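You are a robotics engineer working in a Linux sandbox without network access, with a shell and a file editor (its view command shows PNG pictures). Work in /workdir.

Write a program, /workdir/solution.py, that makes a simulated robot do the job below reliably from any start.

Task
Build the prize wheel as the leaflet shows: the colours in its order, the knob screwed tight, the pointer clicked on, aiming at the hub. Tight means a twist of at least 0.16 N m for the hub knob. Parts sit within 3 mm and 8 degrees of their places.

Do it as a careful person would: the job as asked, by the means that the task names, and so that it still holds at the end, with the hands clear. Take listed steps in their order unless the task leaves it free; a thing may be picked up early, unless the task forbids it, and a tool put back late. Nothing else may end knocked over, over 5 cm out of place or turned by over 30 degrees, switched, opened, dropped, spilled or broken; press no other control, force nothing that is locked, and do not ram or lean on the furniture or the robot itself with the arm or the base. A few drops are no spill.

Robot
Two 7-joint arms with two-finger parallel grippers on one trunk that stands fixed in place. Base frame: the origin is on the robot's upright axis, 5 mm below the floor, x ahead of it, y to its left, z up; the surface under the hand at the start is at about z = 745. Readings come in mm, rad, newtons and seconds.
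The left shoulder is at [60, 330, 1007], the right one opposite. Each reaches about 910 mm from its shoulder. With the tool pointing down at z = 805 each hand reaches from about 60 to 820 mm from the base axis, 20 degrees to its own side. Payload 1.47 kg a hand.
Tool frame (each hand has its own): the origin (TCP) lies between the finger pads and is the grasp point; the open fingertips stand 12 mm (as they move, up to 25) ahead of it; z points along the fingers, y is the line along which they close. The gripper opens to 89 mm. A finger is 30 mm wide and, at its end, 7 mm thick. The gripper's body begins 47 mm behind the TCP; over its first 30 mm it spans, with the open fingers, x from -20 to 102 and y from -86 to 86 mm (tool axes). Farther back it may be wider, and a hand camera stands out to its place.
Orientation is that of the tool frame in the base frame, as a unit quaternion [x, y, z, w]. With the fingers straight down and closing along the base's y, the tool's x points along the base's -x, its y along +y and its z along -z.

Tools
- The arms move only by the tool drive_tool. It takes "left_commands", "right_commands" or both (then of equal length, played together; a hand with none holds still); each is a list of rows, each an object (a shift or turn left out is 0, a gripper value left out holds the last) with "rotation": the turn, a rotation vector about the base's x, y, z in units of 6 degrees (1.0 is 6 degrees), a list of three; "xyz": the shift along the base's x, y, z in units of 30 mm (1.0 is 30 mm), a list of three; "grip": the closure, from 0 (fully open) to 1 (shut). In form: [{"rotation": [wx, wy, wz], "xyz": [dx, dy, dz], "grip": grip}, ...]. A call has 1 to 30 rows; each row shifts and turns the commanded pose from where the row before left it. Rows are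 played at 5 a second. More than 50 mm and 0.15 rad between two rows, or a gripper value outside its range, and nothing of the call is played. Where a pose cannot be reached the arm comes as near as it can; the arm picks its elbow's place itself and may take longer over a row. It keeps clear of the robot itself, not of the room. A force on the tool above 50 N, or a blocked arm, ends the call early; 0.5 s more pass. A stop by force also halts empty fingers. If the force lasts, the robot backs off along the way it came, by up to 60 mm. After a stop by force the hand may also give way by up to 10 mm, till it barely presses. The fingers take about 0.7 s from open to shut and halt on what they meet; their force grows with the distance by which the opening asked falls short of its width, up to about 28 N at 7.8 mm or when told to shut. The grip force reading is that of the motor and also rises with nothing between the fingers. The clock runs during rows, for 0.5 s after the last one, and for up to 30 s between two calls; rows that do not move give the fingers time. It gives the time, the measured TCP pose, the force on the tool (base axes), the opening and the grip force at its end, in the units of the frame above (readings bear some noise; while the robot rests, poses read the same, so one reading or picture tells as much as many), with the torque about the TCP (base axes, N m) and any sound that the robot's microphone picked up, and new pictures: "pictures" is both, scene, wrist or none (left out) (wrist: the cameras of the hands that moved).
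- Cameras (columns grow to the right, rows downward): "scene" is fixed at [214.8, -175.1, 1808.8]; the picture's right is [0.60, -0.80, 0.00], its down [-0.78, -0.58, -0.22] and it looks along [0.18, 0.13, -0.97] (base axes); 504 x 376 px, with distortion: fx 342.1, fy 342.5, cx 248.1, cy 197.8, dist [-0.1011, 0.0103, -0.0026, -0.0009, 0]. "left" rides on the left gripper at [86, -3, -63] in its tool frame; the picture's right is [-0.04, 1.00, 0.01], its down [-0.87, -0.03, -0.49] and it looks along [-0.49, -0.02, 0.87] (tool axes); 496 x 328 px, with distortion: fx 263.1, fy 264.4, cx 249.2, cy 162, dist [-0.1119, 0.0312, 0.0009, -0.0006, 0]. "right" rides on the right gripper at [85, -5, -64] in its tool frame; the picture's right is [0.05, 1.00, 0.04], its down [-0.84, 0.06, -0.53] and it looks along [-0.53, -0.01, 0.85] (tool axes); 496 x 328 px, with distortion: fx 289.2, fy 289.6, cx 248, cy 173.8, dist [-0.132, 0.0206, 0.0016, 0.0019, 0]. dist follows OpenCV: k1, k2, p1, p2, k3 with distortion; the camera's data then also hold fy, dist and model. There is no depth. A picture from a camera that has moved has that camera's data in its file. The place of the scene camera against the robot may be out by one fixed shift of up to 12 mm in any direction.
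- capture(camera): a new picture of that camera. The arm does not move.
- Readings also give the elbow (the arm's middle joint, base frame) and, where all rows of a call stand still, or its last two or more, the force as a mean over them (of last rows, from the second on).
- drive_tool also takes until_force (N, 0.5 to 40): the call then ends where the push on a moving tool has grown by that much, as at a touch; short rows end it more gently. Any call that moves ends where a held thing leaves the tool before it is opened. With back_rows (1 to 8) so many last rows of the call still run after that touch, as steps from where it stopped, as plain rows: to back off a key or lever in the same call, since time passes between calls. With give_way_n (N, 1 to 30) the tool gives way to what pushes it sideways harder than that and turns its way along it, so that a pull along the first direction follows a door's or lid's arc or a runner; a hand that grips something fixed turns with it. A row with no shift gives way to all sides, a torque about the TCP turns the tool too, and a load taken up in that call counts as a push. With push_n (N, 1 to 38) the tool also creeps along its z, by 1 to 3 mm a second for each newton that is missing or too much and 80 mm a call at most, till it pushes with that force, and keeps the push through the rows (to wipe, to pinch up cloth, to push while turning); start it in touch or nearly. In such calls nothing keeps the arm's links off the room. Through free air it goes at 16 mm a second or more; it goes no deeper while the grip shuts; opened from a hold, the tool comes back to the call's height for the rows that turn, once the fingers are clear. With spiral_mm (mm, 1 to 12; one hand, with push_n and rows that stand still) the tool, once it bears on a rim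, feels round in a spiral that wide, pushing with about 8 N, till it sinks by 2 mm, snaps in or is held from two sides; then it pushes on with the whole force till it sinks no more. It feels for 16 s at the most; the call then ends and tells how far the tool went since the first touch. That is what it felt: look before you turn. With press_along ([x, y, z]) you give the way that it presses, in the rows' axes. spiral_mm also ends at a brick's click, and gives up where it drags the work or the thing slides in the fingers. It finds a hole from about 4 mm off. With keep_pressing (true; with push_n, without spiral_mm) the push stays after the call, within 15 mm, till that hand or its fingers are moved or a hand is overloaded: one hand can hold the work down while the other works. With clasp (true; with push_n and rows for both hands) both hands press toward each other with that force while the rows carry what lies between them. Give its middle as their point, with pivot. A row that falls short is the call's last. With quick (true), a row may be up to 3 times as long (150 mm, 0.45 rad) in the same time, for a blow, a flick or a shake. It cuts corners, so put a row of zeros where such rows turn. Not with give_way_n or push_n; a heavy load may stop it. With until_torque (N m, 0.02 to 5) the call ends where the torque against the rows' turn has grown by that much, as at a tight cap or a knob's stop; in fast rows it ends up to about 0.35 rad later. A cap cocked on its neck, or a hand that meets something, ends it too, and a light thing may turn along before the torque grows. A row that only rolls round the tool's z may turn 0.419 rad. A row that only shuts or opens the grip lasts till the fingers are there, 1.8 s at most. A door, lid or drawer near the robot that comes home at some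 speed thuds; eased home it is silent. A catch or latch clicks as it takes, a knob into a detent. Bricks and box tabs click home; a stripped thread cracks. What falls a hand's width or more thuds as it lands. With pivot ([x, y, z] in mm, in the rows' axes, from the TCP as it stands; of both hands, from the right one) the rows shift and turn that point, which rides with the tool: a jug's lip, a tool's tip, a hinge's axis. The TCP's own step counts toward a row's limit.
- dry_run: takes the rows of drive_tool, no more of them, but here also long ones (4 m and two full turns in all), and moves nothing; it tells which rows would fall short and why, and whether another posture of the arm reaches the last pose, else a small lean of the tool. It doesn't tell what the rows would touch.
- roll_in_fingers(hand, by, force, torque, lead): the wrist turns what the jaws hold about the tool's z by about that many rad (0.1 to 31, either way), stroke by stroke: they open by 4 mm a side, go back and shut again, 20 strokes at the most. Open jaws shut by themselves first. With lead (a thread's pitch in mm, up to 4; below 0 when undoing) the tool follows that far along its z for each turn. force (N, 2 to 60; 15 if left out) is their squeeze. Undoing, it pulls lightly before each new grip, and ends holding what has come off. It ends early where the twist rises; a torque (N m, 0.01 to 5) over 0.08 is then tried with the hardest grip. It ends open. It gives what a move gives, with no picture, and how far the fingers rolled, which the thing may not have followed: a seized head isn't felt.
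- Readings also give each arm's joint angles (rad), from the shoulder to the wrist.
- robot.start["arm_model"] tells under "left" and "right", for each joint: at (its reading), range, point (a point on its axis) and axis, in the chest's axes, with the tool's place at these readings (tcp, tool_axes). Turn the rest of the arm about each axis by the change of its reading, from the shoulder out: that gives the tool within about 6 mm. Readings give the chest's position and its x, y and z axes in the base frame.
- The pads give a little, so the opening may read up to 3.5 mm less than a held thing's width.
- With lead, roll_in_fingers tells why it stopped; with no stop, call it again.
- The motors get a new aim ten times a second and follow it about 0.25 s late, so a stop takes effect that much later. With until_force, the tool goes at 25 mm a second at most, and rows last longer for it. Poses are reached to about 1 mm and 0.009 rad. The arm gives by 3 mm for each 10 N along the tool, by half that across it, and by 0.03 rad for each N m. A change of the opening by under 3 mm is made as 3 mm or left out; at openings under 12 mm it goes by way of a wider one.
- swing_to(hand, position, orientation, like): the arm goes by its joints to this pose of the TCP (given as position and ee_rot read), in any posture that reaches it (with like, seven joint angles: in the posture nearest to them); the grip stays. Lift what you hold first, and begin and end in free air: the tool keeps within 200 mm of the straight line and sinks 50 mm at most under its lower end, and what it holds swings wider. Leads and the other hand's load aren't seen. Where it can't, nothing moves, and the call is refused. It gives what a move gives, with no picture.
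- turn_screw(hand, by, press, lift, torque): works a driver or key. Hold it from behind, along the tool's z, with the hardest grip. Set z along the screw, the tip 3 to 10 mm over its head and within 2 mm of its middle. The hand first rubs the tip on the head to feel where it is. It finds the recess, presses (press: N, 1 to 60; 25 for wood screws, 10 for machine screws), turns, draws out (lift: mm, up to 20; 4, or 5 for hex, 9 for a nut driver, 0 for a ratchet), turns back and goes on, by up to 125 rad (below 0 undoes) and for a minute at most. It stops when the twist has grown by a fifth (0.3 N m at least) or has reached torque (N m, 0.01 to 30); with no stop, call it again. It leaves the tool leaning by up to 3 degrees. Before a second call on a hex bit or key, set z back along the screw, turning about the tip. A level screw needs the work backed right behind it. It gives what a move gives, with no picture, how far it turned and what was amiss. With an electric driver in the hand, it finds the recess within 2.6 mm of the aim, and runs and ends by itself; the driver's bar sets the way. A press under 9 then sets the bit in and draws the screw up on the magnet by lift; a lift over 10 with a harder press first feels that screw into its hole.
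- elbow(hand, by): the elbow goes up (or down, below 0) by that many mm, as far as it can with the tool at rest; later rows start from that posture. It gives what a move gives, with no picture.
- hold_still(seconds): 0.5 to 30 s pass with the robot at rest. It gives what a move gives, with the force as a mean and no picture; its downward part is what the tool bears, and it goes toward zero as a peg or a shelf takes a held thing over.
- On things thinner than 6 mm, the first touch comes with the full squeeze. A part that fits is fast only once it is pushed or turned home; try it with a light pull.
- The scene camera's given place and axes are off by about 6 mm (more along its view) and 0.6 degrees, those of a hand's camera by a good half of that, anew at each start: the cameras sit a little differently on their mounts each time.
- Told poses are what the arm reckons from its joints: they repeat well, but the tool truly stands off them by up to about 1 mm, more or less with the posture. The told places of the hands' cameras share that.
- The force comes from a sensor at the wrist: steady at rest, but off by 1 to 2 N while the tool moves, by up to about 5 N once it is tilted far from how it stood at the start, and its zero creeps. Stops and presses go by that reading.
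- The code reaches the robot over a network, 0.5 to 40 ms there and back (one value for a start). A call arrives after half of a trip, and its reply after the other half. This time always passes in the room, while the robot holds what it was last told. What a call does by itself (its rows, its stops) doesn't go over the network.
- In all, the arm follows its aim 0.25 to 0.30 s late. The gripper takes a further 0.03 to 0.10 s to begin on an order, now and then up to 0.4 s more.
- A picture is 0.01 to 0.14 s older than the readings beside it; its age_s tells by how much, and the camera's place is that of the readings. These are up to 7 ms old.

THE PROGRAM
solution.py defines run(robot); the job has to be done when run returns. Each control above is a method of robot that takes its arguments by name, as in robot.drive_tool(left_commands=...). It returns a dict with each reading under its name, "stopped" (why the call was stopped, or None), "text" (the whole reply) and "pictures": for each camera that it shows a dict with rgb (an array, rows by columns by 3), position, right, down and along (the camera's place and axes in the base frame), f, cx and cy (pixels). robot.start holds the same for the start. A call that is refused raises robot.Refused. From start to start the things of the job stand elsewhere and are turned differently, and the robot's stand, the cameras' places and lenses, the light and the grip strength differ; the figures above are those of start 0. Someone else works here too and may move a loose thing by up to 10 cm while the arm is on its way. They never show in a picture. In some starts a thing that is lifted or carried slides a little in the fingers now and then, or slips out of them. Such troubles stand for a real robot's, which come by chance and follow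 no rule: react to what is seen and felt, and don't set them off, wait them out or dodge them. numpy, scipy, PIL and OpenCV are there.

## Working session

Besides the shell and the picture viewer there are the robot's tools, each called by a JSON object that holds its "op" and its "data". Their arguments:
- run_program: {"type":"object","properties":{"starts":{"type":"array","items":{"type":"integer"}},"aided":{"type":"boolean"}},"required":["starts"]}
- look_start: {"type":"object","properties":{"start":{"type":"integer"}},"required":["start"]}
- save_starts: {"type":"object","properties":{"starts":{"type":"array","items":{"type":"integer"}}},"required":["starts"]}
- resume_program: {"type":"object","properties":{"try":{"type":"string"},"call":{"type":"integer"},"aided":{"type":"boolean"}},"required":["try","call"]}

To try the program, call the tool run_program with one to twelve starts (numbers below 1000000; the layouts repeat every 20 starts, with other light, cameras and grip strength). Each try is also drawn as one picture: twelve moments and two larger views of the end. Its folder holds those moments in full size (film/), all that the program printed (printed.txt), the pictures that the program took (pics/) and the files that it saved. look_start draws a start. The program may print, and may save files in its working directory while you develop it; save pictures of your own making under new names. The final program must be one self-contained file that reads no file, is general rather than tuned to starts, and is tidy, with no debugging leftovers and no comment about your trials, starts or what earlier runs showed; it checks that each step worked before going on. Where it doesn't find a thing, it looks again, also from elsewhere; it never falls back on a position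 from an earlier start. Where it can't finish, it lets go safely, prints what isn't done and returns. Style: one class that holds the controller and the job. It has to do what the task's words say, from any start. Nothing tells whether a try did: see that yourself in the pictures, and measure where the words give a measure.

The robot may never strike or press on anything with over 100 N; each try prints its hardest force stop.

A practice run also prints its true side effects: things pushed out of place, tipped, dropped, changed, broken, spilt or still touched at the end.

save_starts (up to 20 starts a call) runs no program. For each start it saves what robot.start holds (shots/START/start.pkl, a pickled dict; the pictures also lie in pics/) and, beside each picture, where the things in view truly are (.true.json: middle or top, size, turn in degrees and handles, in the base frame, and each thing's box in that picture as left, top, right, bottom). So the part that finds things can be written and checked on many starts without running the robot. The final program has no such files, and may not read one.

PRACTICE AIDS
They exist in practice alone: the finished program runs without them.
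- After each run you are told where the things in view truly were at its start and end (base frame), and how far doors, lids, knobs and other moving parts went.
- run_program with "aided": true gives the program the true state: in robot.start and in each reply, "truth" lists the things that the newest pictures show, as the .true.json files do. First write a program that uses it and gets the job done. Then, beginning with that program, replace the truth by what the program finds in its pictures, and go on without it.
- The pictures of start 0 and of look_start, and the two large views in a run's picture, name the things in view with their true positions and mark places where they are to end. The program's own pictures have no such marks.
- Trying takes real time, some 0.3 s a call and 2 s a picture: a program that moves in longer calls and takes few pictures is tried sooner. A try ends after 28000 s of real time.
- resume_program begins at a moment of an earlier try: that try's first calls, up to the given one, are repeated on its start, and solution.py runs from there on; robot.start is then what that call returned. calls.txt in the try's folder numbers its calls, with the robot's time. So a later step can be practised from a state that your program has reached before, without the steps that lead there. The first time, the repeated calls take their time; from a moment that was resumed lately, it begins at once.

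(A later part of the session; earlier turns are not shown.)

```bash
cd /workdir && wc -l src/*.py dev/*.py && ls runs | tail -20
```

```text
   220 src/00_head.py
   119 src/10_move.py
    69 src/20_sight.py
   120 src/30_fit.py
    71 src/40_spot.py
   189 src/50_look.py
   311 src/60_wheel.py
     3 src/99_run.py
    31 dev/aid.py
    53 dev/base.py
    59 dev/collect.py
    30 dev/data.py
    18 dev/e1.py
    39 dev/e2.py
    24 dev/e3.py
    21 dev/e4.py
    28 dev/e5.py
     9 dev/e6.py
    76 dev/geo.py
    86 dev/geo2.py
    65 dev/log.py
    16 dev/mont.py
    24 dev/shapes0.py
  1102 dev/sol.py
     6 dev/tr.py
    13 dev/truepose.py
    70 dev/v0.py
    11 dev/vm.py
  2883 total
010_start29
010_start30
010_start31
010_start32
011_start33
011_start34
011_start35
011_start36
011_start37
011_start38
011_start39
011_start42
012_start3
013_start3
014_start12
014_start18
014_start2
014_start3
014_start8
014_start9
```

```bash
cd /workdir && cat src/00_head.py src/10_move.py
```

```text
"""Builds the prize wheel in the leaflet's order: ring, disc, knob, six wedges, pointer.

Parts are found in the hand cameras' pictures and located by fitting their edges. Lengths are in
mm, angles in rad, and poses are 4 x 4 matrices in the base frame.
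"""
from itertools import product
from types import SimpleNamespace as Record

import cv2
import numpy as np
from numpy import radians
from numpy.linalg import inv, norm
from scipy.optimize import linear_sum_assignment
from scipy.spatial import ConvexHull
from scipy.spatial.transform import Rotation

SIDE = {"left": 1, "right": -1}
OTHER = {"left": "right", "right": "left"}
UP = np.array([0.0, 0.0, 1.0])
FULL_OPENING = 89.0
MAP_PITCH = 1.5
CAMERA_SLACK, ARM_SLACK, EDGE_SLACK = (3.0, 3.0, 5.0, 0.005, 0.005, 0.005), 0.2, 1.0
WRIST_BACK, WRIST_ASIDE, WRIST_REACH = 247.0, 76.0, 648.0


def frame(at=(0, 0, 0), turn=(0, 0, 0)):
    pose = np.eye(4)
    pose[:3, :3] = Rotation.from_rotvec(turn).as_matrix()
    pose[:3, 3] = at
    return pose


def spin(angle):
    return frame(turn=(0, 0, angle))


def raised(pose, height):
    return frame(height * UP) @ pose


def carry(pose, points):
    return np.asarray(points) @ pose[:3, :3].T + pose[:3, 3]


def steps_of(pose):
    """The shift and the rotation vector of a pose."""
    return np.r_[pose[:3, 3], Rotation.from_matrix(pose[:3, :3]).as_rotvec()]


def steps_between(pose, other):
    return np.r_[(other - pose)[:3, 3], steps_of(other @ inv(pose))[3:]]


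def nudged(pose, shift=(0, 0, 0), turn=(0, 0, 0)):
    """A pose shifted, and turned about its own origin, along the outer axes."""
    return frame(pose[:3, 3] + shift, turn) @ frame(-pose[:3, 3]) @ pose


def wrap(angle, period=2 * np.pi):
    return (angle + period / 2) % period - period / 2


def bearing(vector):
    return np.arctan2(vector[1], vector[0])


def unit(vector):
    return vector / max(norm(vector), 1e-9)


def tipping(axis):
    """The shortest rotation vector that takes the vertical to an axis."""
    return unit(np.cross(UP, axis)) * np.arccos(np.clip(axis[2], -1, 1))


def tilt_of(pose):
    return np.arccos(np.clip(pose[2, 2], -1, 1))


def yaw_of(pose):
    return bearing(Rotation.from_rotvec(-tipping(pose[:3, 2])).apply(pose[:3, 0].copy()))


def lathe(profile, at=(0, 0), sides=32):
    """Corners of a turned solid whose profile is a list of (radius, height)."""
    angles = np.arange(sides) * 2 * np.pi / sides
    return np.array([[at[0] + r * np.cos(a), at[1] + r * np.sin(a), z] for r, z in profile for a in angles])


def prism(outline, low, high):
    return np.array([[x, y, z] for x, y in outline for z in (low, high)], float)


def block(xs, ys, zs):
    return np.array(list(product(xs, ys, zs)), float)


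def lattice(ranges, gap):
    return block(*(np.linspace(low, high, 2 + int((high - low) / gap)) for low, high in ranges))


def fingertip(opening):
    """How far the fingertips stand ahead of the TCP; they swing on a 55 mm link."""
    return np.sqrt(55.0 ** 2 - (opening / 2 - 9.0) ** 2) - 30.0


def sample(image, pixels):
    pixels = pixels.astype(np.float32)
    return cv2.remap(image, pixels[..., 0], pixels[..., 1], cv2.INTER_LINEAR, borderMode=cv2.BORDER_REPLICATE)


def tint_of(rgb, light=1.0):
    level = np.log(np.asarray(rgb, np.float32) + 8)
    return np.stack([level[..., 0] - level[..., 1], level[..., 1] - level[..., 2], level.max(-1) - np.log(light + 8)], -1)


def kind_of(name):
    return "wedge" if name in COLOURS else name


def hand_for(name):
    return "right" if name in COLOURS else "left"


def peaks(score, floor, width):
    """Rows and columns of the local maxima above a floor."""
    score = score.astype(np.float32)
    return np.argwhere((score > floor) & (score == cv2.dilate(score, np.ones((width, width), np.uint8))))


def make_body(kind, pose, slack, held=False):
    """A part to be fitted; slack is how far it may shift and turn. A held part's pose is in the tool frame."""
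    return Record(kind=kind, pose=pose, guess=pose, slack=np.array(slack, float), held=held, score=0.0, seen=0)


def place_of(body, view):
    return view.tool @ body.pose if body.held else body.pose


FINGERS_DOWN = frame(turn=(0, np.pi, 0))
HAND_BODY = np.concatenate([lattice(ranges, 40) for ranges in (
    ((-22, 22), (-86, 86), (-80, -47)), ((20, 112), (-45, 45), (-125, -47)), ((-50, 50), (-55, 55), (-250, -80)))])

# The kit at its nominal size. Each part's origin is at its foot, on the axis by which it is gripped.
# The stand's post and a wedge's rim lie along +y, the pointer's tip along -y.
BASE_TOP, RING_HEIGHT, KNOB_SEAT = 17.2, 11.9, 61.0
POCKET_FLOOR, PEG_OUT, POST_OUT, POINTER_SEAT = 5.5, 72.0, 109.6, 44.6
THREAD_PITCH, KNOB_TORQUE = 1.25, 0.21
ATTEMPTS = 5
WEDGE_OUTLINE = ([(82.6 * np.sin(a), 82.6 * np.cos(a) - 70.9) for a in np.linspace(-0.501, 0.501, 13)]
                 + [(7.9, -53.5), (-7.9, -53.5)])
KIT = {
    "stand": dict(
        solids=[lathe([(70.0, 0.7), (70.3, 11.3), (64.5, 17.4)], sides=96),
                block((-13.3, 13.3), (60, 122.4), (3.0, 10.0)),
                lathe([(4.8, 17.4), (4.8, 60.4)], sides=16),
                lathe([(3.9, 60.4), (3.9, 71.0), (2.9, 72.6)], sides=16),
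                lathe([(7.8, 10.8), (7.8, 43.9)], (0, POST_OUT), 24),
                lathe([(3.6, 43.9), (3.6, 55.3), (2.7, 56.2)], (0, POST_OUT), 16)], gap=3.0),
    "disc": dict(
        solids=[lathe([(88.8, 1.9), (88.8, 9.8)], sides=96), lathe([(15.7, POCKET_FLOOR), (15.4, 31.0)])]
        + [carry(spin(k * np.pi / 3), block((15, 84.5), (-1.4, 1.4), (POCKET_FLOOR, 10.6))) for k in range(6)],
        rims=[lathe([(5.2, 31.0)], sides=16), lathe([(84.8, 9.8)], sides=96)], gap=4.0),
    "ring": dict(solids=[lathe([(16.2, -0.5), (16.0, 11.0)])], rims=[lathe([(5.8, 11.0)], sides=16)]),
    "knob": dict(solids=[lathe([(14.6, 0.2), (14.6, 14.5), (12.1, 17.8), (8.0, 20.5), (3.0, 21.9)])]),
    "pointer": dict(solids=[lathe([(8.6, -0.2), (8.6, 13.2)]), lathe([(8.6, 13.2), (8.6, 16.8)]),
                            prism([(-6.5, -6), (6.5, -6), (0, -29.0)], 5.7, 13.2)],
                    rims=[lathe([(3.9, -0.2)], sides=16)]),
    "wedge": dict(solids=[prism(WEDGE_OUTLINE, 0.5, 9.1), lathe([(5.7, 9.1), (5.7, 25.9), (4.8, 26.9)], sides=16)]),
}
PERIOD = {"disc": np.pi / 3, "ring": 1e-6, "knob": 1e-6}
CORE = {"stand": (0, 45), "disc": (0, 65), "ring": (0, 13), "knob": (0, 8), "pointer": (-2, 4), "wedge": (-17, 20)}

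# A part's width where it is gripped, the lowest that the fingertips may come, and the top of that hold.
HOLD = {"ring": (32.7, 1.8, 11.0), "disc": (31.0, 13.5, 30.0), "knob": (29.0, 3.5, 14.5),
        "pointer": (17.3, 3.0, 16.8), "wedge": (11.7, 11.3, 25.9)}
# How far above its place a part first meets the wheel.
ENTRY = {"ring": 55.5, "disc": 43.5, "knob": 11.5, "pointer": 12.0, "wedge": 9.0}
POINTER_LENGTH = 37.6
POINTER_LYING = [frame(turn=(0.307, 0, 0)) @ frame(turn=(0, side * np.pi / 2, 0)) for side in (1, -1)]
POINTER_FLIPPED = frame((0, 0, 17), (0, np.pi, 0))

# The logarithms of red over green, green over blue and brightness over the picture's, with their spreads.
TINTS = {
    "red": ((1.0, 0.35, 0.1), (0.10, 0.20, 0.18)), "orange": ((0.67, 0.85, 0.2), (0.09, 0.28, 0.18)),
    "yellow": ((0.36, 1.25, 0.15), (0.08, 0.30, 0.18)), "green": ((-0.38, 0.68, -0.3), (0.11, 0.12, 0.18)),
    "blue": ((-0.18, -0.26, -0.35), (0.12, 0.12, 0.18)), "purple": ((0.52, -0.31, -0.25), (0.10, 0.12, 0.18)),
    "stand": ((-0.34, 0.28, -0.6), (0.12, 0.12, 0.2)), "disc": ((0.18, 0.2, 0.12), (0.08, 0.09, 0.18)),
    "ring": ((0.28, 0.75, 0.1), (0.13, 0.22, 0.4)), "knob": ((0.2, 0.19, -1.05), (0.10, 0.12, 0.22)),
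    "pointer": ((0.95, -0.17, 0.15), (0.15, 0.12, 0.25)),
}
COLOURS = list(TINTS)[:6]

# The leaflet leans back on an easel, whose origin is at the middle of its front foot.
EASEL = [(x, y, z) for y in (-212, 212) for x, z in ((0, 0), (153, 265), (195, 0))]
SHEET = frame(turn=(0, radians(-60), 0)) @ spin(-np.pi / 2)


class PrizeWheelJob:
    """The robot's controller, its sight and the job."""

    def __init__(self, robot):
        self.robot = robot
        self.now = robot.start
        self.shoulder = {hand: np.add(self.now["chest position"], (60, 330 * side, 0)) for hand, side in SIDE.items()}
        self.aim = {hand: self.tool(hand) for hand in SIDE}
        self.shapes = {kind: self.make_shape(**build) for kind, build in KIT.items()}
        self.camera_error = {hand: np.eye(4) for hand in SIDE}
        self.mounts = {hand: [] for hand in SIDE}
        self.size, self.size_slack = 1.04, 0.05
        self.board = 752.0
        self.leaflet = None
        self.order = []
        self.tints = {name: np.array(middle) for name, (middle, _) in TINTS.items()}
        self.leads = {}
        self.poses = {}
        self.held = {}
        self.shunned = []
        self.built = ["stand"]

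    # ------------------------------------------------------------------ moving

    def tool(self, hand):
        return frame(self.now[hand + "_position"], Rotation.from_quat(self.now[hand + "_ee_rot"]).as_rotvec())

    def opening(self, hand):
        return self.now[hand + "_grip_width"]

    def wrist_room(self, hand, pose):
        """The reach that is left at a tool pose, and how far the last joint then is from its ends."""
        out = pose[:3, 3] - WRIST_BACK * pose[:3, 2] - self.shoulder[hand]
        x, y, along = out @ pose[:3, :3]
        return WRIST_REACH - np.hypot(np.hypot(x, y) - WRIST_ASIDE, along), abs(np.arctan2(y, -x))

    def in_reach(self, hand, pose):
        reach, turn = self.wrist_room(hand, pose)
        return reach > 6 and turn > radians(18)

    def coordinates(self, hand, pose=None):
        """Position, lean and yaw of a tool pose or of the present aim, wound the way the last joint allows."""
        pose, last_joint = (self.aim[hand], self.now[hand + "_joint angles"][6]) if pose is None else (pose, 0.0)
        upright = pose @ FINGERS_DOWN
        lean, yaw = tipping(upright[:3, 2]), yaw_of(upright)
        x, y, _ = (pose[:3, 3] - self.shoulder[hand]) @ upright[:3, :3]
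        heading = bearing(pose[:3, 3] - self.shoulder[hand])
        middle = heading + wrap(yaw + np.arctan2(y, x) - heading) + SIDE[hand] * (np.pi + last_joint)
        return np.r_[pose[:3, 3], lean, middle + wrap(yaw - middle)]

    def path(self, hand, goals, step):
        """Tool poses in even steps from the present aim through the goals."""
        poses, here = [self.aim[hand]], self.coordinates(hand)
        for goal in goals:
            there = self.coordinates(hand, goal)
            way = there - here
            count = int(max(norm(way[:3]) / step, (norm(way[3:6]) + abs(way[6])) / 0.145) + 0.9999)
            for here in np.linspace(here, there, count + 1)[1:]:
                poses.append(frame(here[:3], here[3:6]) @ spin(here[6]) @ FINGERS_DOWN)
        return poses

    def play(self, hand, rows, **options):
        """Plays rows on one hand; false where the robot stopped them."""
        for first in range(0, len(rows), 30):
            self.now = self.robot.drive_tool(**{hand + "_commands": rows[first:first + 30]}, **options)
            if self.now["stopped"]:
                return False
        return True

    def move(self, hand, *goals, step=45.0, opening=None, **options):
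        """Moves the tool through the goals in straight lines; true where it arrived."""
        poses = self.path(hand, goals, step)
        steps = map(steps_between, poses, poses[1:] + poses[-1:])
        rows = [{"xyz": (step[:3] / 30).tolist(), "rotation": (step[3:] / radians(6)).tolist()} for step in steps]
        if opening is not None:
            rows[0]["grip"] = float(np.clip(1 - opening / FULL_OPENING, 0, 1))
        played = self.play(hand, rows, **options)
        miss = steps_of(inv(goals[-1]) @ self.tool(hand))
        arrived = played and norm(miss[:3]) < 3 and norm(miss[3:]) < radians(1.5)
        self.aim[hand] = goals[-1] @ frame(0.4 * miss[:3], 0.4 * miss[3:]) if arrived else self.tool(hand)
        return arrived

    def settle(self, hand, goal, within=0.45):
        """Nudges the tool until its fingertips read to be at the goal."""
        for _ in range(7):
            miss = inv(goal) @ self.tool(hand)
            if norm(carry(miss, (0, 0, 22))[:2]) < within and abs(miss[2, 3]) < 1.5 and norm(steps_of(miss)[3:]) < 0.009:
                return
            self.reach(hand, goal, step=15.0)

    def reach(self, hand, *goals, **options):
        if not self.move(hand, *goals, **options):
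            raise RuntimeError(f"the {hand} hand did not arrive ({self.now['stopped'] or 'out of reach'})")

    def set_opening(self, hand, opening):
        self.play(hand, [{"grip": float(np.clip(1 - opening / FULL_OPENING, 0, 1))}])

    def hand_points(self, pose, opening):
        fingers = [lattice(ranges, 14) for ranges in self.finger_blocks(opening, 0)]
        return carry(pose, np.concatenate(fingers + [HAND_BODY]))

    @staticmethod
    def gap_to(planes, points):
        return min((points @ solid[:, :3].T + solid[:, 3]).max(1).min(initial=99) for solid in planes)

    def clear_of_leaflet(self, points):
        return self.leaflet is None or self.gap_to(self.leaflet.planes, points) > 12

    def gap_to_parts(self, points, but=None):
        gaps = [99.0]
        for name, pose in self.poses.items():
            shape, local = self.shapes[kind_of(name)], carry(inv(pose), points) / self.size
            local = local[((local > shape.corners.min(0) - 15) & (local < shape.corners.max(0) + 15)).all(1)]
            if name != but and len(local):
                gaps.append(self.gap_to(shape.planes, local))
        return min(gaps)

    def route(self, hand, goal, hang=30.0):
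        """Way points up, over the parts and past the leaflet; hang is what sticks out below the TCP."""
        here, level = self.aim[hand], self.board + 84 * self.size + 12 + hang
        way = steps_between(here, goal)
        if norm(way[:2]) < 25 and norm(way[3:]) < 0.2:
            return [goal]
        start, end = (raised(pose, max(0, level - pose[2, 3])) for pose in (here, goal))
        outline = self.hand_points(np.eye(4), self.opening(hand))
        detours = [[frame((-back, 0, 0)) @ pose for pose in (start, end) if back] for back in (0, 50, 100, 160, 240)]
        detour = min(detours, key=lambda poses: sum(not self.clear_of_leaflet(carry(pose, outline))
                                                    for pose in self.path(hand, [start, *poses, end], 40)))
        return [start, *detour, end, goal]

    def travel(self, hand, goal, hang=30.0, **options):
        """Takes a hand to a goal while the other one keeps out of the way."""
        self.park(OTHER[hand])
        self.reach(hand, *self.route(hand, goal, hang), **options)

    def park(self, hand):
        side = SIDE[hand]
        home = frame((390, 440 * side, self.board + 270)) @ spin(side * radians(100)) @ FINGERS_DOWN
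        if norm((home - self.tool(hand))[:3, 3]) > 20:
            self.move(hand, *self.route(hand, home))
```

```bash
cd /workdir && cat src/60_wheel.py src/99_run.py
```

```text
    # ------------------------------------------------------------------ the wheel

    def seats(self, name):
        """The poses in which a part is in its place."""
        if name in COLOURS:
            pocket = self.poses["disc"] @ spin(-self.order.index(name) * np.pi / 3)
            return [pocket @ frame(self.size * np.array([0, PEG_OUT, POCKET_FLOOR]))]
        out, up, count = {"ring": (0, BASE_TOP, 12), "disc": (0, BASE_TOP + RING_HEIGHT, 6),
                          "knob": (0, KNOB_SEAT, 12), "pointer": (POST_OUT, POINTER_SEAT, 1)}[name]
        seat = self.poses["stand"] @ frame(self.size * np.array([0, out, up]))
        return [seat @ spin(2 * np.pi * k / count) for k in range(count)]

    def wheel_bodies(self):
        return [make_body(kind_of(name), self.poses[name], (1.5, 1.5, 0.4, 1e-4, 1e-4, 0.03)) for name in self.built]

    def track_wheel(self, views, part, reach):
        """Fits a part together with the stand and the disc; false where neither shows in its place."""
        bodies = dict(zip(self.built, self.wheel_bodies()))
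        large = {name: bodies.pop(name) for name in ("stand", "disc") if name in bodies}
        self.fit([part, *large.values()], views, reach, list(bodies.values()))
        shown = {name: body.pose for name, body in large.items() if body.seen > 60 and body.score > 0.55}
        self.poses.update(shown)
        self.poses.update({name: self.seats(name)[0] for name in bodies})
        return bool(shown)

    def is_seated(self, name):
        """Looks from two sides whether a part sits in its place."""
        hand, seat, views = hand_for(name), self.seats(name)[0], []
        point = (seat[:3, 3] + carry(self.poses["stand"], (0, 30, 50))) / 2
        for _ in range(2):
            views.append(self.look(hand, point, 190, unlike=views))
        part = make_body(kind_of(name), seat, (3, 3, 3, 0.04, 0.04, 0.06))
        self.track_wheel(views, part, 8)
        miss = steps_between(self.seats(name)[0], part.pose)
        self.poses[name], self.leads[name] = part.pose, [self.core_of(name, part.pose)]
        return part.score > 0.55 and norm(miss[:3]) < 2.4 and norm(miss[3:5]) < radians(3) and abs(miss[5]) < radians(7)

    # ------------------------------------------------------------------ taking and putting

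    def grips(self, name):
        """Ways to grip a part: the tool's pose in the part's frame, and how far it leans."""
        width, floor, top = self.size * np.array(HOLD[kind_of(name)])
        turns, foot = range(0, 360, 15), np.eye(4)
        if name == "pointer":
            turns = (90, 270)
        if self.lies_on_side(name):
            up = self.poses[name][2, :3]
            roll = np.arctan2(up[1], abs(up[0]))
            foot = (frame((0, 0, 8.3 * self.size), (0, np.sign(up[0]) * np.pi / 2, 0)) @ frame(turn=(-roll, 0, 0))
                    @ frame((0, -10.5, -8.6 * self.size)))
            floor = 1.3
        grips = []
        for turn, lean in product(radians(turns), radians(np.arange(-40, 41, 8))):
            sine, cosine, middle = abs(np.sin(lean)), np.cos(lean), min(top - 2, floor + 8)
            depth = (middle - floor - max(9 * sine, 15 * sine - 6 * cosine)) / cosine
            pose = (foot @ frame(middle * UP, turn * UP) @ frame(turn=(0, lean, 0)) @ FINGERS_DOWN
                    @ frame((depth - fingertip(width)) * UP))
            grips.append(Record(pose=pose, lean=abs(lean), width=width, spare=top - floor - 5))
        return grips

    def lies_on_side(self, name):
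        return name == "pointer" and tilt_of(self.poses[name]) > radians(50)

    def strain(self, hand, pose):
        """How awkward a tool pose is for the arm."""
        reach, turn = self.wrist_room(hand, pose)
        return tilt_of(pose @ FINGERS_DOWN) ** 2 + max(0, 0.8 - turn) + max(0, 20 - reach) / 40

    def crowding(self, name, pose, opening):
        """How near the hand comes to other things; infinite where it would touch the leaflet."""
        points = self.hand_points(pose, opening)
        return max(0, 2 - self.gap_to_parts(points, but=name)) if self.clear_of_leaflet(points) else np.inf

    def choose_grip(self, hand, name, grips, targets, shunned=()):
        """The best grip that suits both where the part lies and one of the targets, with that target's index."""
        options, yaw = [], self.coordinates(hand)[6]
        for grip in grips:
            pose = self.poses[name] @ grip.pose
            if self.in_reach(hand, pose):
                cost = (3 * grip.lean + self.strain(hand, pose) + 0.1 * abs(self.coordinates(hand, pose)[6] - yaw)
                        + 4 * abs(pose[2, 1]) + 3 * sum((pose[:3, 1] @ axis) ** 2 for axis in shunned))
                options += [(cost + self.strain(hand, goal) + 0.05 * norm(goal[:3, 0] - pose[:3, 0]), grip, index)
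                            for index, goal in enumerate(targets @ grip.pose) if self.in_reach(hand, goal)]
        least, best = np.inf, None
        for cost, grip, index in sorted(options, key=lambda option: option[0]):
            if cost >= least:
                break
            cost += sum(self.crowding(name, pose @ grip.pose, grip.width + 14) for pose in (self.poses[name], targets[index]))
            if cost < least:
                least, best = cost, (grip, index)
        return best

    def close_on(self, hand, name, pose, width):
        """Shuts the fingers on a part, which then lies centred and square between them."""
        self.set_opening(hand, 0)
        if abs(self.opening(hand) - width + 0.8) > 3:
            raise RuntimeError(f"the fingers shut to {self.opening(hand)} mm, which is not the {name}")
        inside = inv(self.tool(hand)) @ pose
        middle = carry(inside, (0, 0, self.size * np.mean(HOLD[kind_of(name)][1:])))
        axis = inside[:3, 2]
        square = (0, np.sign(axis[1]), 0) if abs(axis[1]) > 0.7 else unit(axis * (1, 0, 1))
        inside = frame(middle * (1, 0, 1), np.cross(axis, square)) @ frame(-middle) @ inside
        self.held[hand] = Record(name=name, pose=inside, width=self.opening(hand))
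        self.poses.pop(name, None)

    def take(self, hand, name, grip):
        goal = self.poses[name] @ grip.pose
        up = unit(UP - goal[2, 1] * goal[:3, 1])
        self.travel(hand, frame((grip.spare + 16) * up) @ goal, opening=grip.width + 14)
        self.settle(hand, frame((grip.spare + 14) * up) @ goal)
        if not self.move(hand, goal, step=5, until_force=4):
            self.shunned.append(goal[:3, 1])
            if steps_between(goal, self.tool(hand))[2] > grip.spare:
                raise RuntimeError(f"the fingers met something beside the {name}")
            self.move(hand, raised(self.aim[hand], 0.8))
        self.close_on(hand, name, self.poses[name], grip.width)
        if not self.move(hand, frame(12 * up) @ self.aim[hand], step=5, until_force=8):
            self.release(hand)
            raise RuntimeError(f"the {name} did not come up")

    def carry_to(self, hand, pose):
        """Brings the held part to a pose."""
        held = self.held[hand]
        corners = carry(held.pose, self.size * self.shapes[kind_of(held.name)].corners)
        goal = pose @ inv(held.pose)
        self.travel(hand, goal, hang=max(28, *(-(corners @ tool[2, :3]).min() for tool in (self.aim[hand], goal))))

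    def release(self, hand):
        self.held.pop(hand, None)
        self.set_opening(hand, self.opening(hand) + 12)
        self.move(hand, raised(self.aim[hand], 30), step=15)

    def spare_places(self, name, rest=np.eye(4)):
        """Poses for a part on the free board to either side of the stand."""
        beside = frame(self.poses["stand"][:3, 3]) @ spin(yaw_of(self.leaflet.pose))
        spots = carry(beside, [(x, side * y, 0) for x in (-30, 10, 50) for y in range(130, 280, 20) for side in (1, -1)])
        room = {other: norm(self.shapes[kind_of(other)].corners[:, :2], axis=1).max() * self.size for other in TINTS}
        gaps = np.min([norm((spots - pose[:3, 3])[:, :2], axis=1) - room[other] - room[name]
                       for other, pose in self.poses.items() if other != name], axis=0)
        return [frame(spot, turn * UP) @ rest for spot in spots[gaps >= min(18, gaps.max())]
                for turn in radians(np.arange(0, 360, 45))]

    def set_down(self, hand, pose):
        held = self.held[hand]
        self.carry_to(hand, raised(pose, 14))
        self.move(hand, raised(pose, -13) @ inv(held.pose), step=3, until_force=4)
        self.poses[held.name] = self.tool(hand) @ held.pose
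        self.leads[held.name] = [self.core_of(held.name, self.poses[held.name])]
        self.release(hand)

    def pick_for(self, name, targets, suits=lambda grip: True):
        """Picks a part up so that it can go to one of the targets, by way of a spare place if need be."""
        hand = hand_for(name)
        for _ in range(3):
            grips = list(filter(suits, self.grips(name)))
            choice = self.choose_grip(hand, name, grips, targets, self.shunned)
            if choice:
                self.take(hand, name, choice[0])
                return choice[1]
            rest = np.eye(4)
            if self.lies_on_side(name):
                rest = frame(8.6 * self.size * UP - self.poses[name][:3, 3]) @ self.poses[name]
            grips = [grip for grip in grips if any(self.in_reach(hand, target @ grip.pose) for target in targets)]
            places = [place for place in self.spare_places(name, rest)
                      if any(self.strain(hand, place @ grip.pose) < 0.2 for grip in grips)]
            choice = places and self.choose_grip(hand, name, self.grips(name), places[:24], self.shunned)
            if not choice:
                break
            self.take(hand, name, choice[0])
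            self.set_down(hand, places[choice[1]])
            self.find(name)
        raise RuntimeError(f"the {name} lies out of reach")

    def put_aside(self, hand):
        """Stands the held part on a spare place that its own hand reaches too."""
        held = self.held[hand]
        self.set_down(hand, min(self.spare_places(held.name), key=lambda place: (
            self.strain(hand, place @ inv(held.pose)) + self.crowding(held.name, place @ inv(held.pose), held.width + 14)
            - min(40, self.wrist_room(hand_for(held.name), place @ FINGERS_DOWN)[0]) / 200)))

    def stand_pointer_up(self):
        """The left hand lifts the lying pointer by its ends; the right takes it from its top and stands it down."""
        side = np.sign(self.poses["pointer"][2, 0])
        meeting = frame((430, 0, self.board + 200), (np.pi / 4, 0, 0)) @ spin(side * np.pi / 2)
        self.pick_for("pointer", [meeting], lambda grip: -0.2 < grip.pose[1, 2] < 0.15)
        self.carry_to("left", meeting)
        self.fit_held("left", self.capture("left"), 8)
        pose, length = self.tool("left") @ self.held["left"].pose, POINTER_LENGTH * self.size
        goal = (pose @ frame((-2 * side, -10.2 * self.size, 3.5 + fingertip(length)), (side < 0) * np.pi * UP) @ FINGERS_DOWN)
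        self.reach("right", goal @ frame((0, 0, -110)), goal @ frame((0, 0, -32)), opening=length + 14)
        self.reach("right", goal, step=5, until_force=5)
        self.close_on("right", "pointer", pose, length)
        self.held["right"].pose = inv(goal) @ pose
        self.set_opening("left", self.held.pop("left").width + 10)
        self.reach("left", self.aim["left"] @ frame((0, 0, -90)), step=20)
        self.put_aside("right")

    # ------------------------------------------------------------------ fitting parts

    def fit_held(self, hand, view, reach):
        """Measures how the part lies in the fingers; true where the wheel shows in its place too."""
        held = self.held[hand]
        part = make_body(kind_of(held.name), held.pose, (1.5, 0.3, 0.3, 0.005, 0.01, 0.05), held=True)
        shown = self.track_wheel([view], part, reach)
        if part.score < 0.45:
            raise RuntimeError(f"the {held.name} no longer lies in the fingers as it did")
        held.pose = part.pose
        return shown

    def line_up(self, hand, name, index):
        """Holds the part just over its place; gives the tool's pose with the part in that place."""
        hover = ENTRY[kind_of(name)] * self.size + 6
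        self.carry_to(hand, raised(self.seats(name)[index], hover + 18))
        for reach in (8, 4):
            if not self.fit_held(hand, self.capture(hand), reach) and name != "disc":
                raise RuntimeError("the wheel is not where it was")
            goal = self.seats(name)[index] @ inv(self.held[hand].pose)
            self.settle(hand, raised(goal, hover))
        return goal

    def lower(self, hand, goal, force, beyond=1.5):
        """Lowers the tool to the goal or until it bears on something; gives the height that is left."""
        left = self.aim[hand][2, 3] - goal[2, 3]
        self.move(hand, raised(self.aim[hand], -left - beyond), step=4, until_force=force)
        return self.tool(hand)[2, 3] - goal[2, 3]

    def slip_on(self, hand, goal, short):
        """Lowers a part over the axle or the pin until it is at most so far short, feeling for the hole."""
        for _ in range(3):
            if self.lower(hand, goal, 5) < short:
                return
            self.play(hand, [{"xyz": [0, 0, 0]}] * 3, push_n=6, spiral_mm=3, press_along=(-UP).tolist())
            self.aim[hand] = self.tool(hand)
        raise RuntimeError(f"the {self.held[hand].name} did not go on")

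    def screw_knob(self, hand):
        del self.held[hand]
        for _ in range(6):
            self.now = self.robot.roll_in_fingers(hand=hand, by=25, force=25, torque=KNOB_TORQUE, lead=THREAD_PITCH)
            self.aim[hand] = self.tool(hand)
            if self.now["stopped"]:
                break
        if "torque" not in (self.now["stopped"] or ""):
            raise RuntimeError(f"the knob did not come tight ({self.now['stopped']})")

    def click_pointer(self, hand, goal):
        """Pushes the pointer home in the grip or, where that takes more than the grip holds, from above."""
        self.lower(hand, goal, 18, beyond=9)
        if "heard: snap" not in self.now["text"]:
            top = goal @ self.held[hand].pose @ frame((HOLD["pointer"][2] * self.size + fingertip(0)) * UP)
            goal = frame(top[:3, 3]) @ spin(yaw_of(goal @ FINGERS_DOWN)) @ FINGERS_DOWN
            self.release(hand)
            self.set_opening(hand, 0)
            self.settle(hand, raised(goal, 8))
            self.lower(hand, goal, 40, beyond=16)

    def put_in_place(self, name):
        hand = hand_for(name)
        self.find(name)
        if self.lies_on_side(name):
            self.stand_pointer_up()
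            self.find(name)
        index = self.pick_for(name, self.seats(name), lambda grip: name != "knob" or not grip.lean)
        goal = self.line_up(hand, name, index)
        if name in COLOURS:
            self.lower(hand, goal, 4, beyond=0.3)
        else:
            self.slip_on(hand, goal, {"knob": ENTRY["knob"] * self.size - 1.2, "pointer": 7}.get(name, 4))
        if name == "knob":
            self.screw_knob(hand)
        if name == "pointer":
            self.click_pointer(hand, goal)
        self.release(hand)

    def free_hands(self):
        """After a setback: puts aside what is still held, and draws the open hands up."""
        for hand in SIDE:
            self.aim[hand], held = self.tool(hand), self.held.get(hand)
            if held and self.opening(hand) > held.width - 4:
                self.put_aside(hand)
            else:
                if held:
                    self.leads[held.name].insert(0, np.r_[self.aim[hand][:2, 3], self.board + 10])
                self.release(hand)

    def install(self, name):
        self.shunned = []
        for _ in range(ATTEMPTS):
            try:
                self.put_in_place(name)
                if self.is_seated(name):
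                    self.built.append(name)
                    return
                print(f"the {name} is not in its place yet")
            except RuntimeError as setback:
                print(setback)
                self.free_hands()
        raise RuntimeError(f"the {name} could not be fitted")

    def run(self):
        try:
            for hand in SIDE:
                self.capture(hand)
            self.survey()
            for name in ["ring", "disc", "knob", *self.order, "pointer"]:
                self.install(name)
            print("the wheel is built:", ", ".join(self.order))
        except (RuntimeError, self.robot.Refused) as trouble:
            print(f"{trouble}; not fitted:", ", ".join(name for name in TINTS if name not in self.built))
        for hand in SIDE:
            self.park(hand)

def run(robot):
    PrizeWheelJob(robot).run()
```

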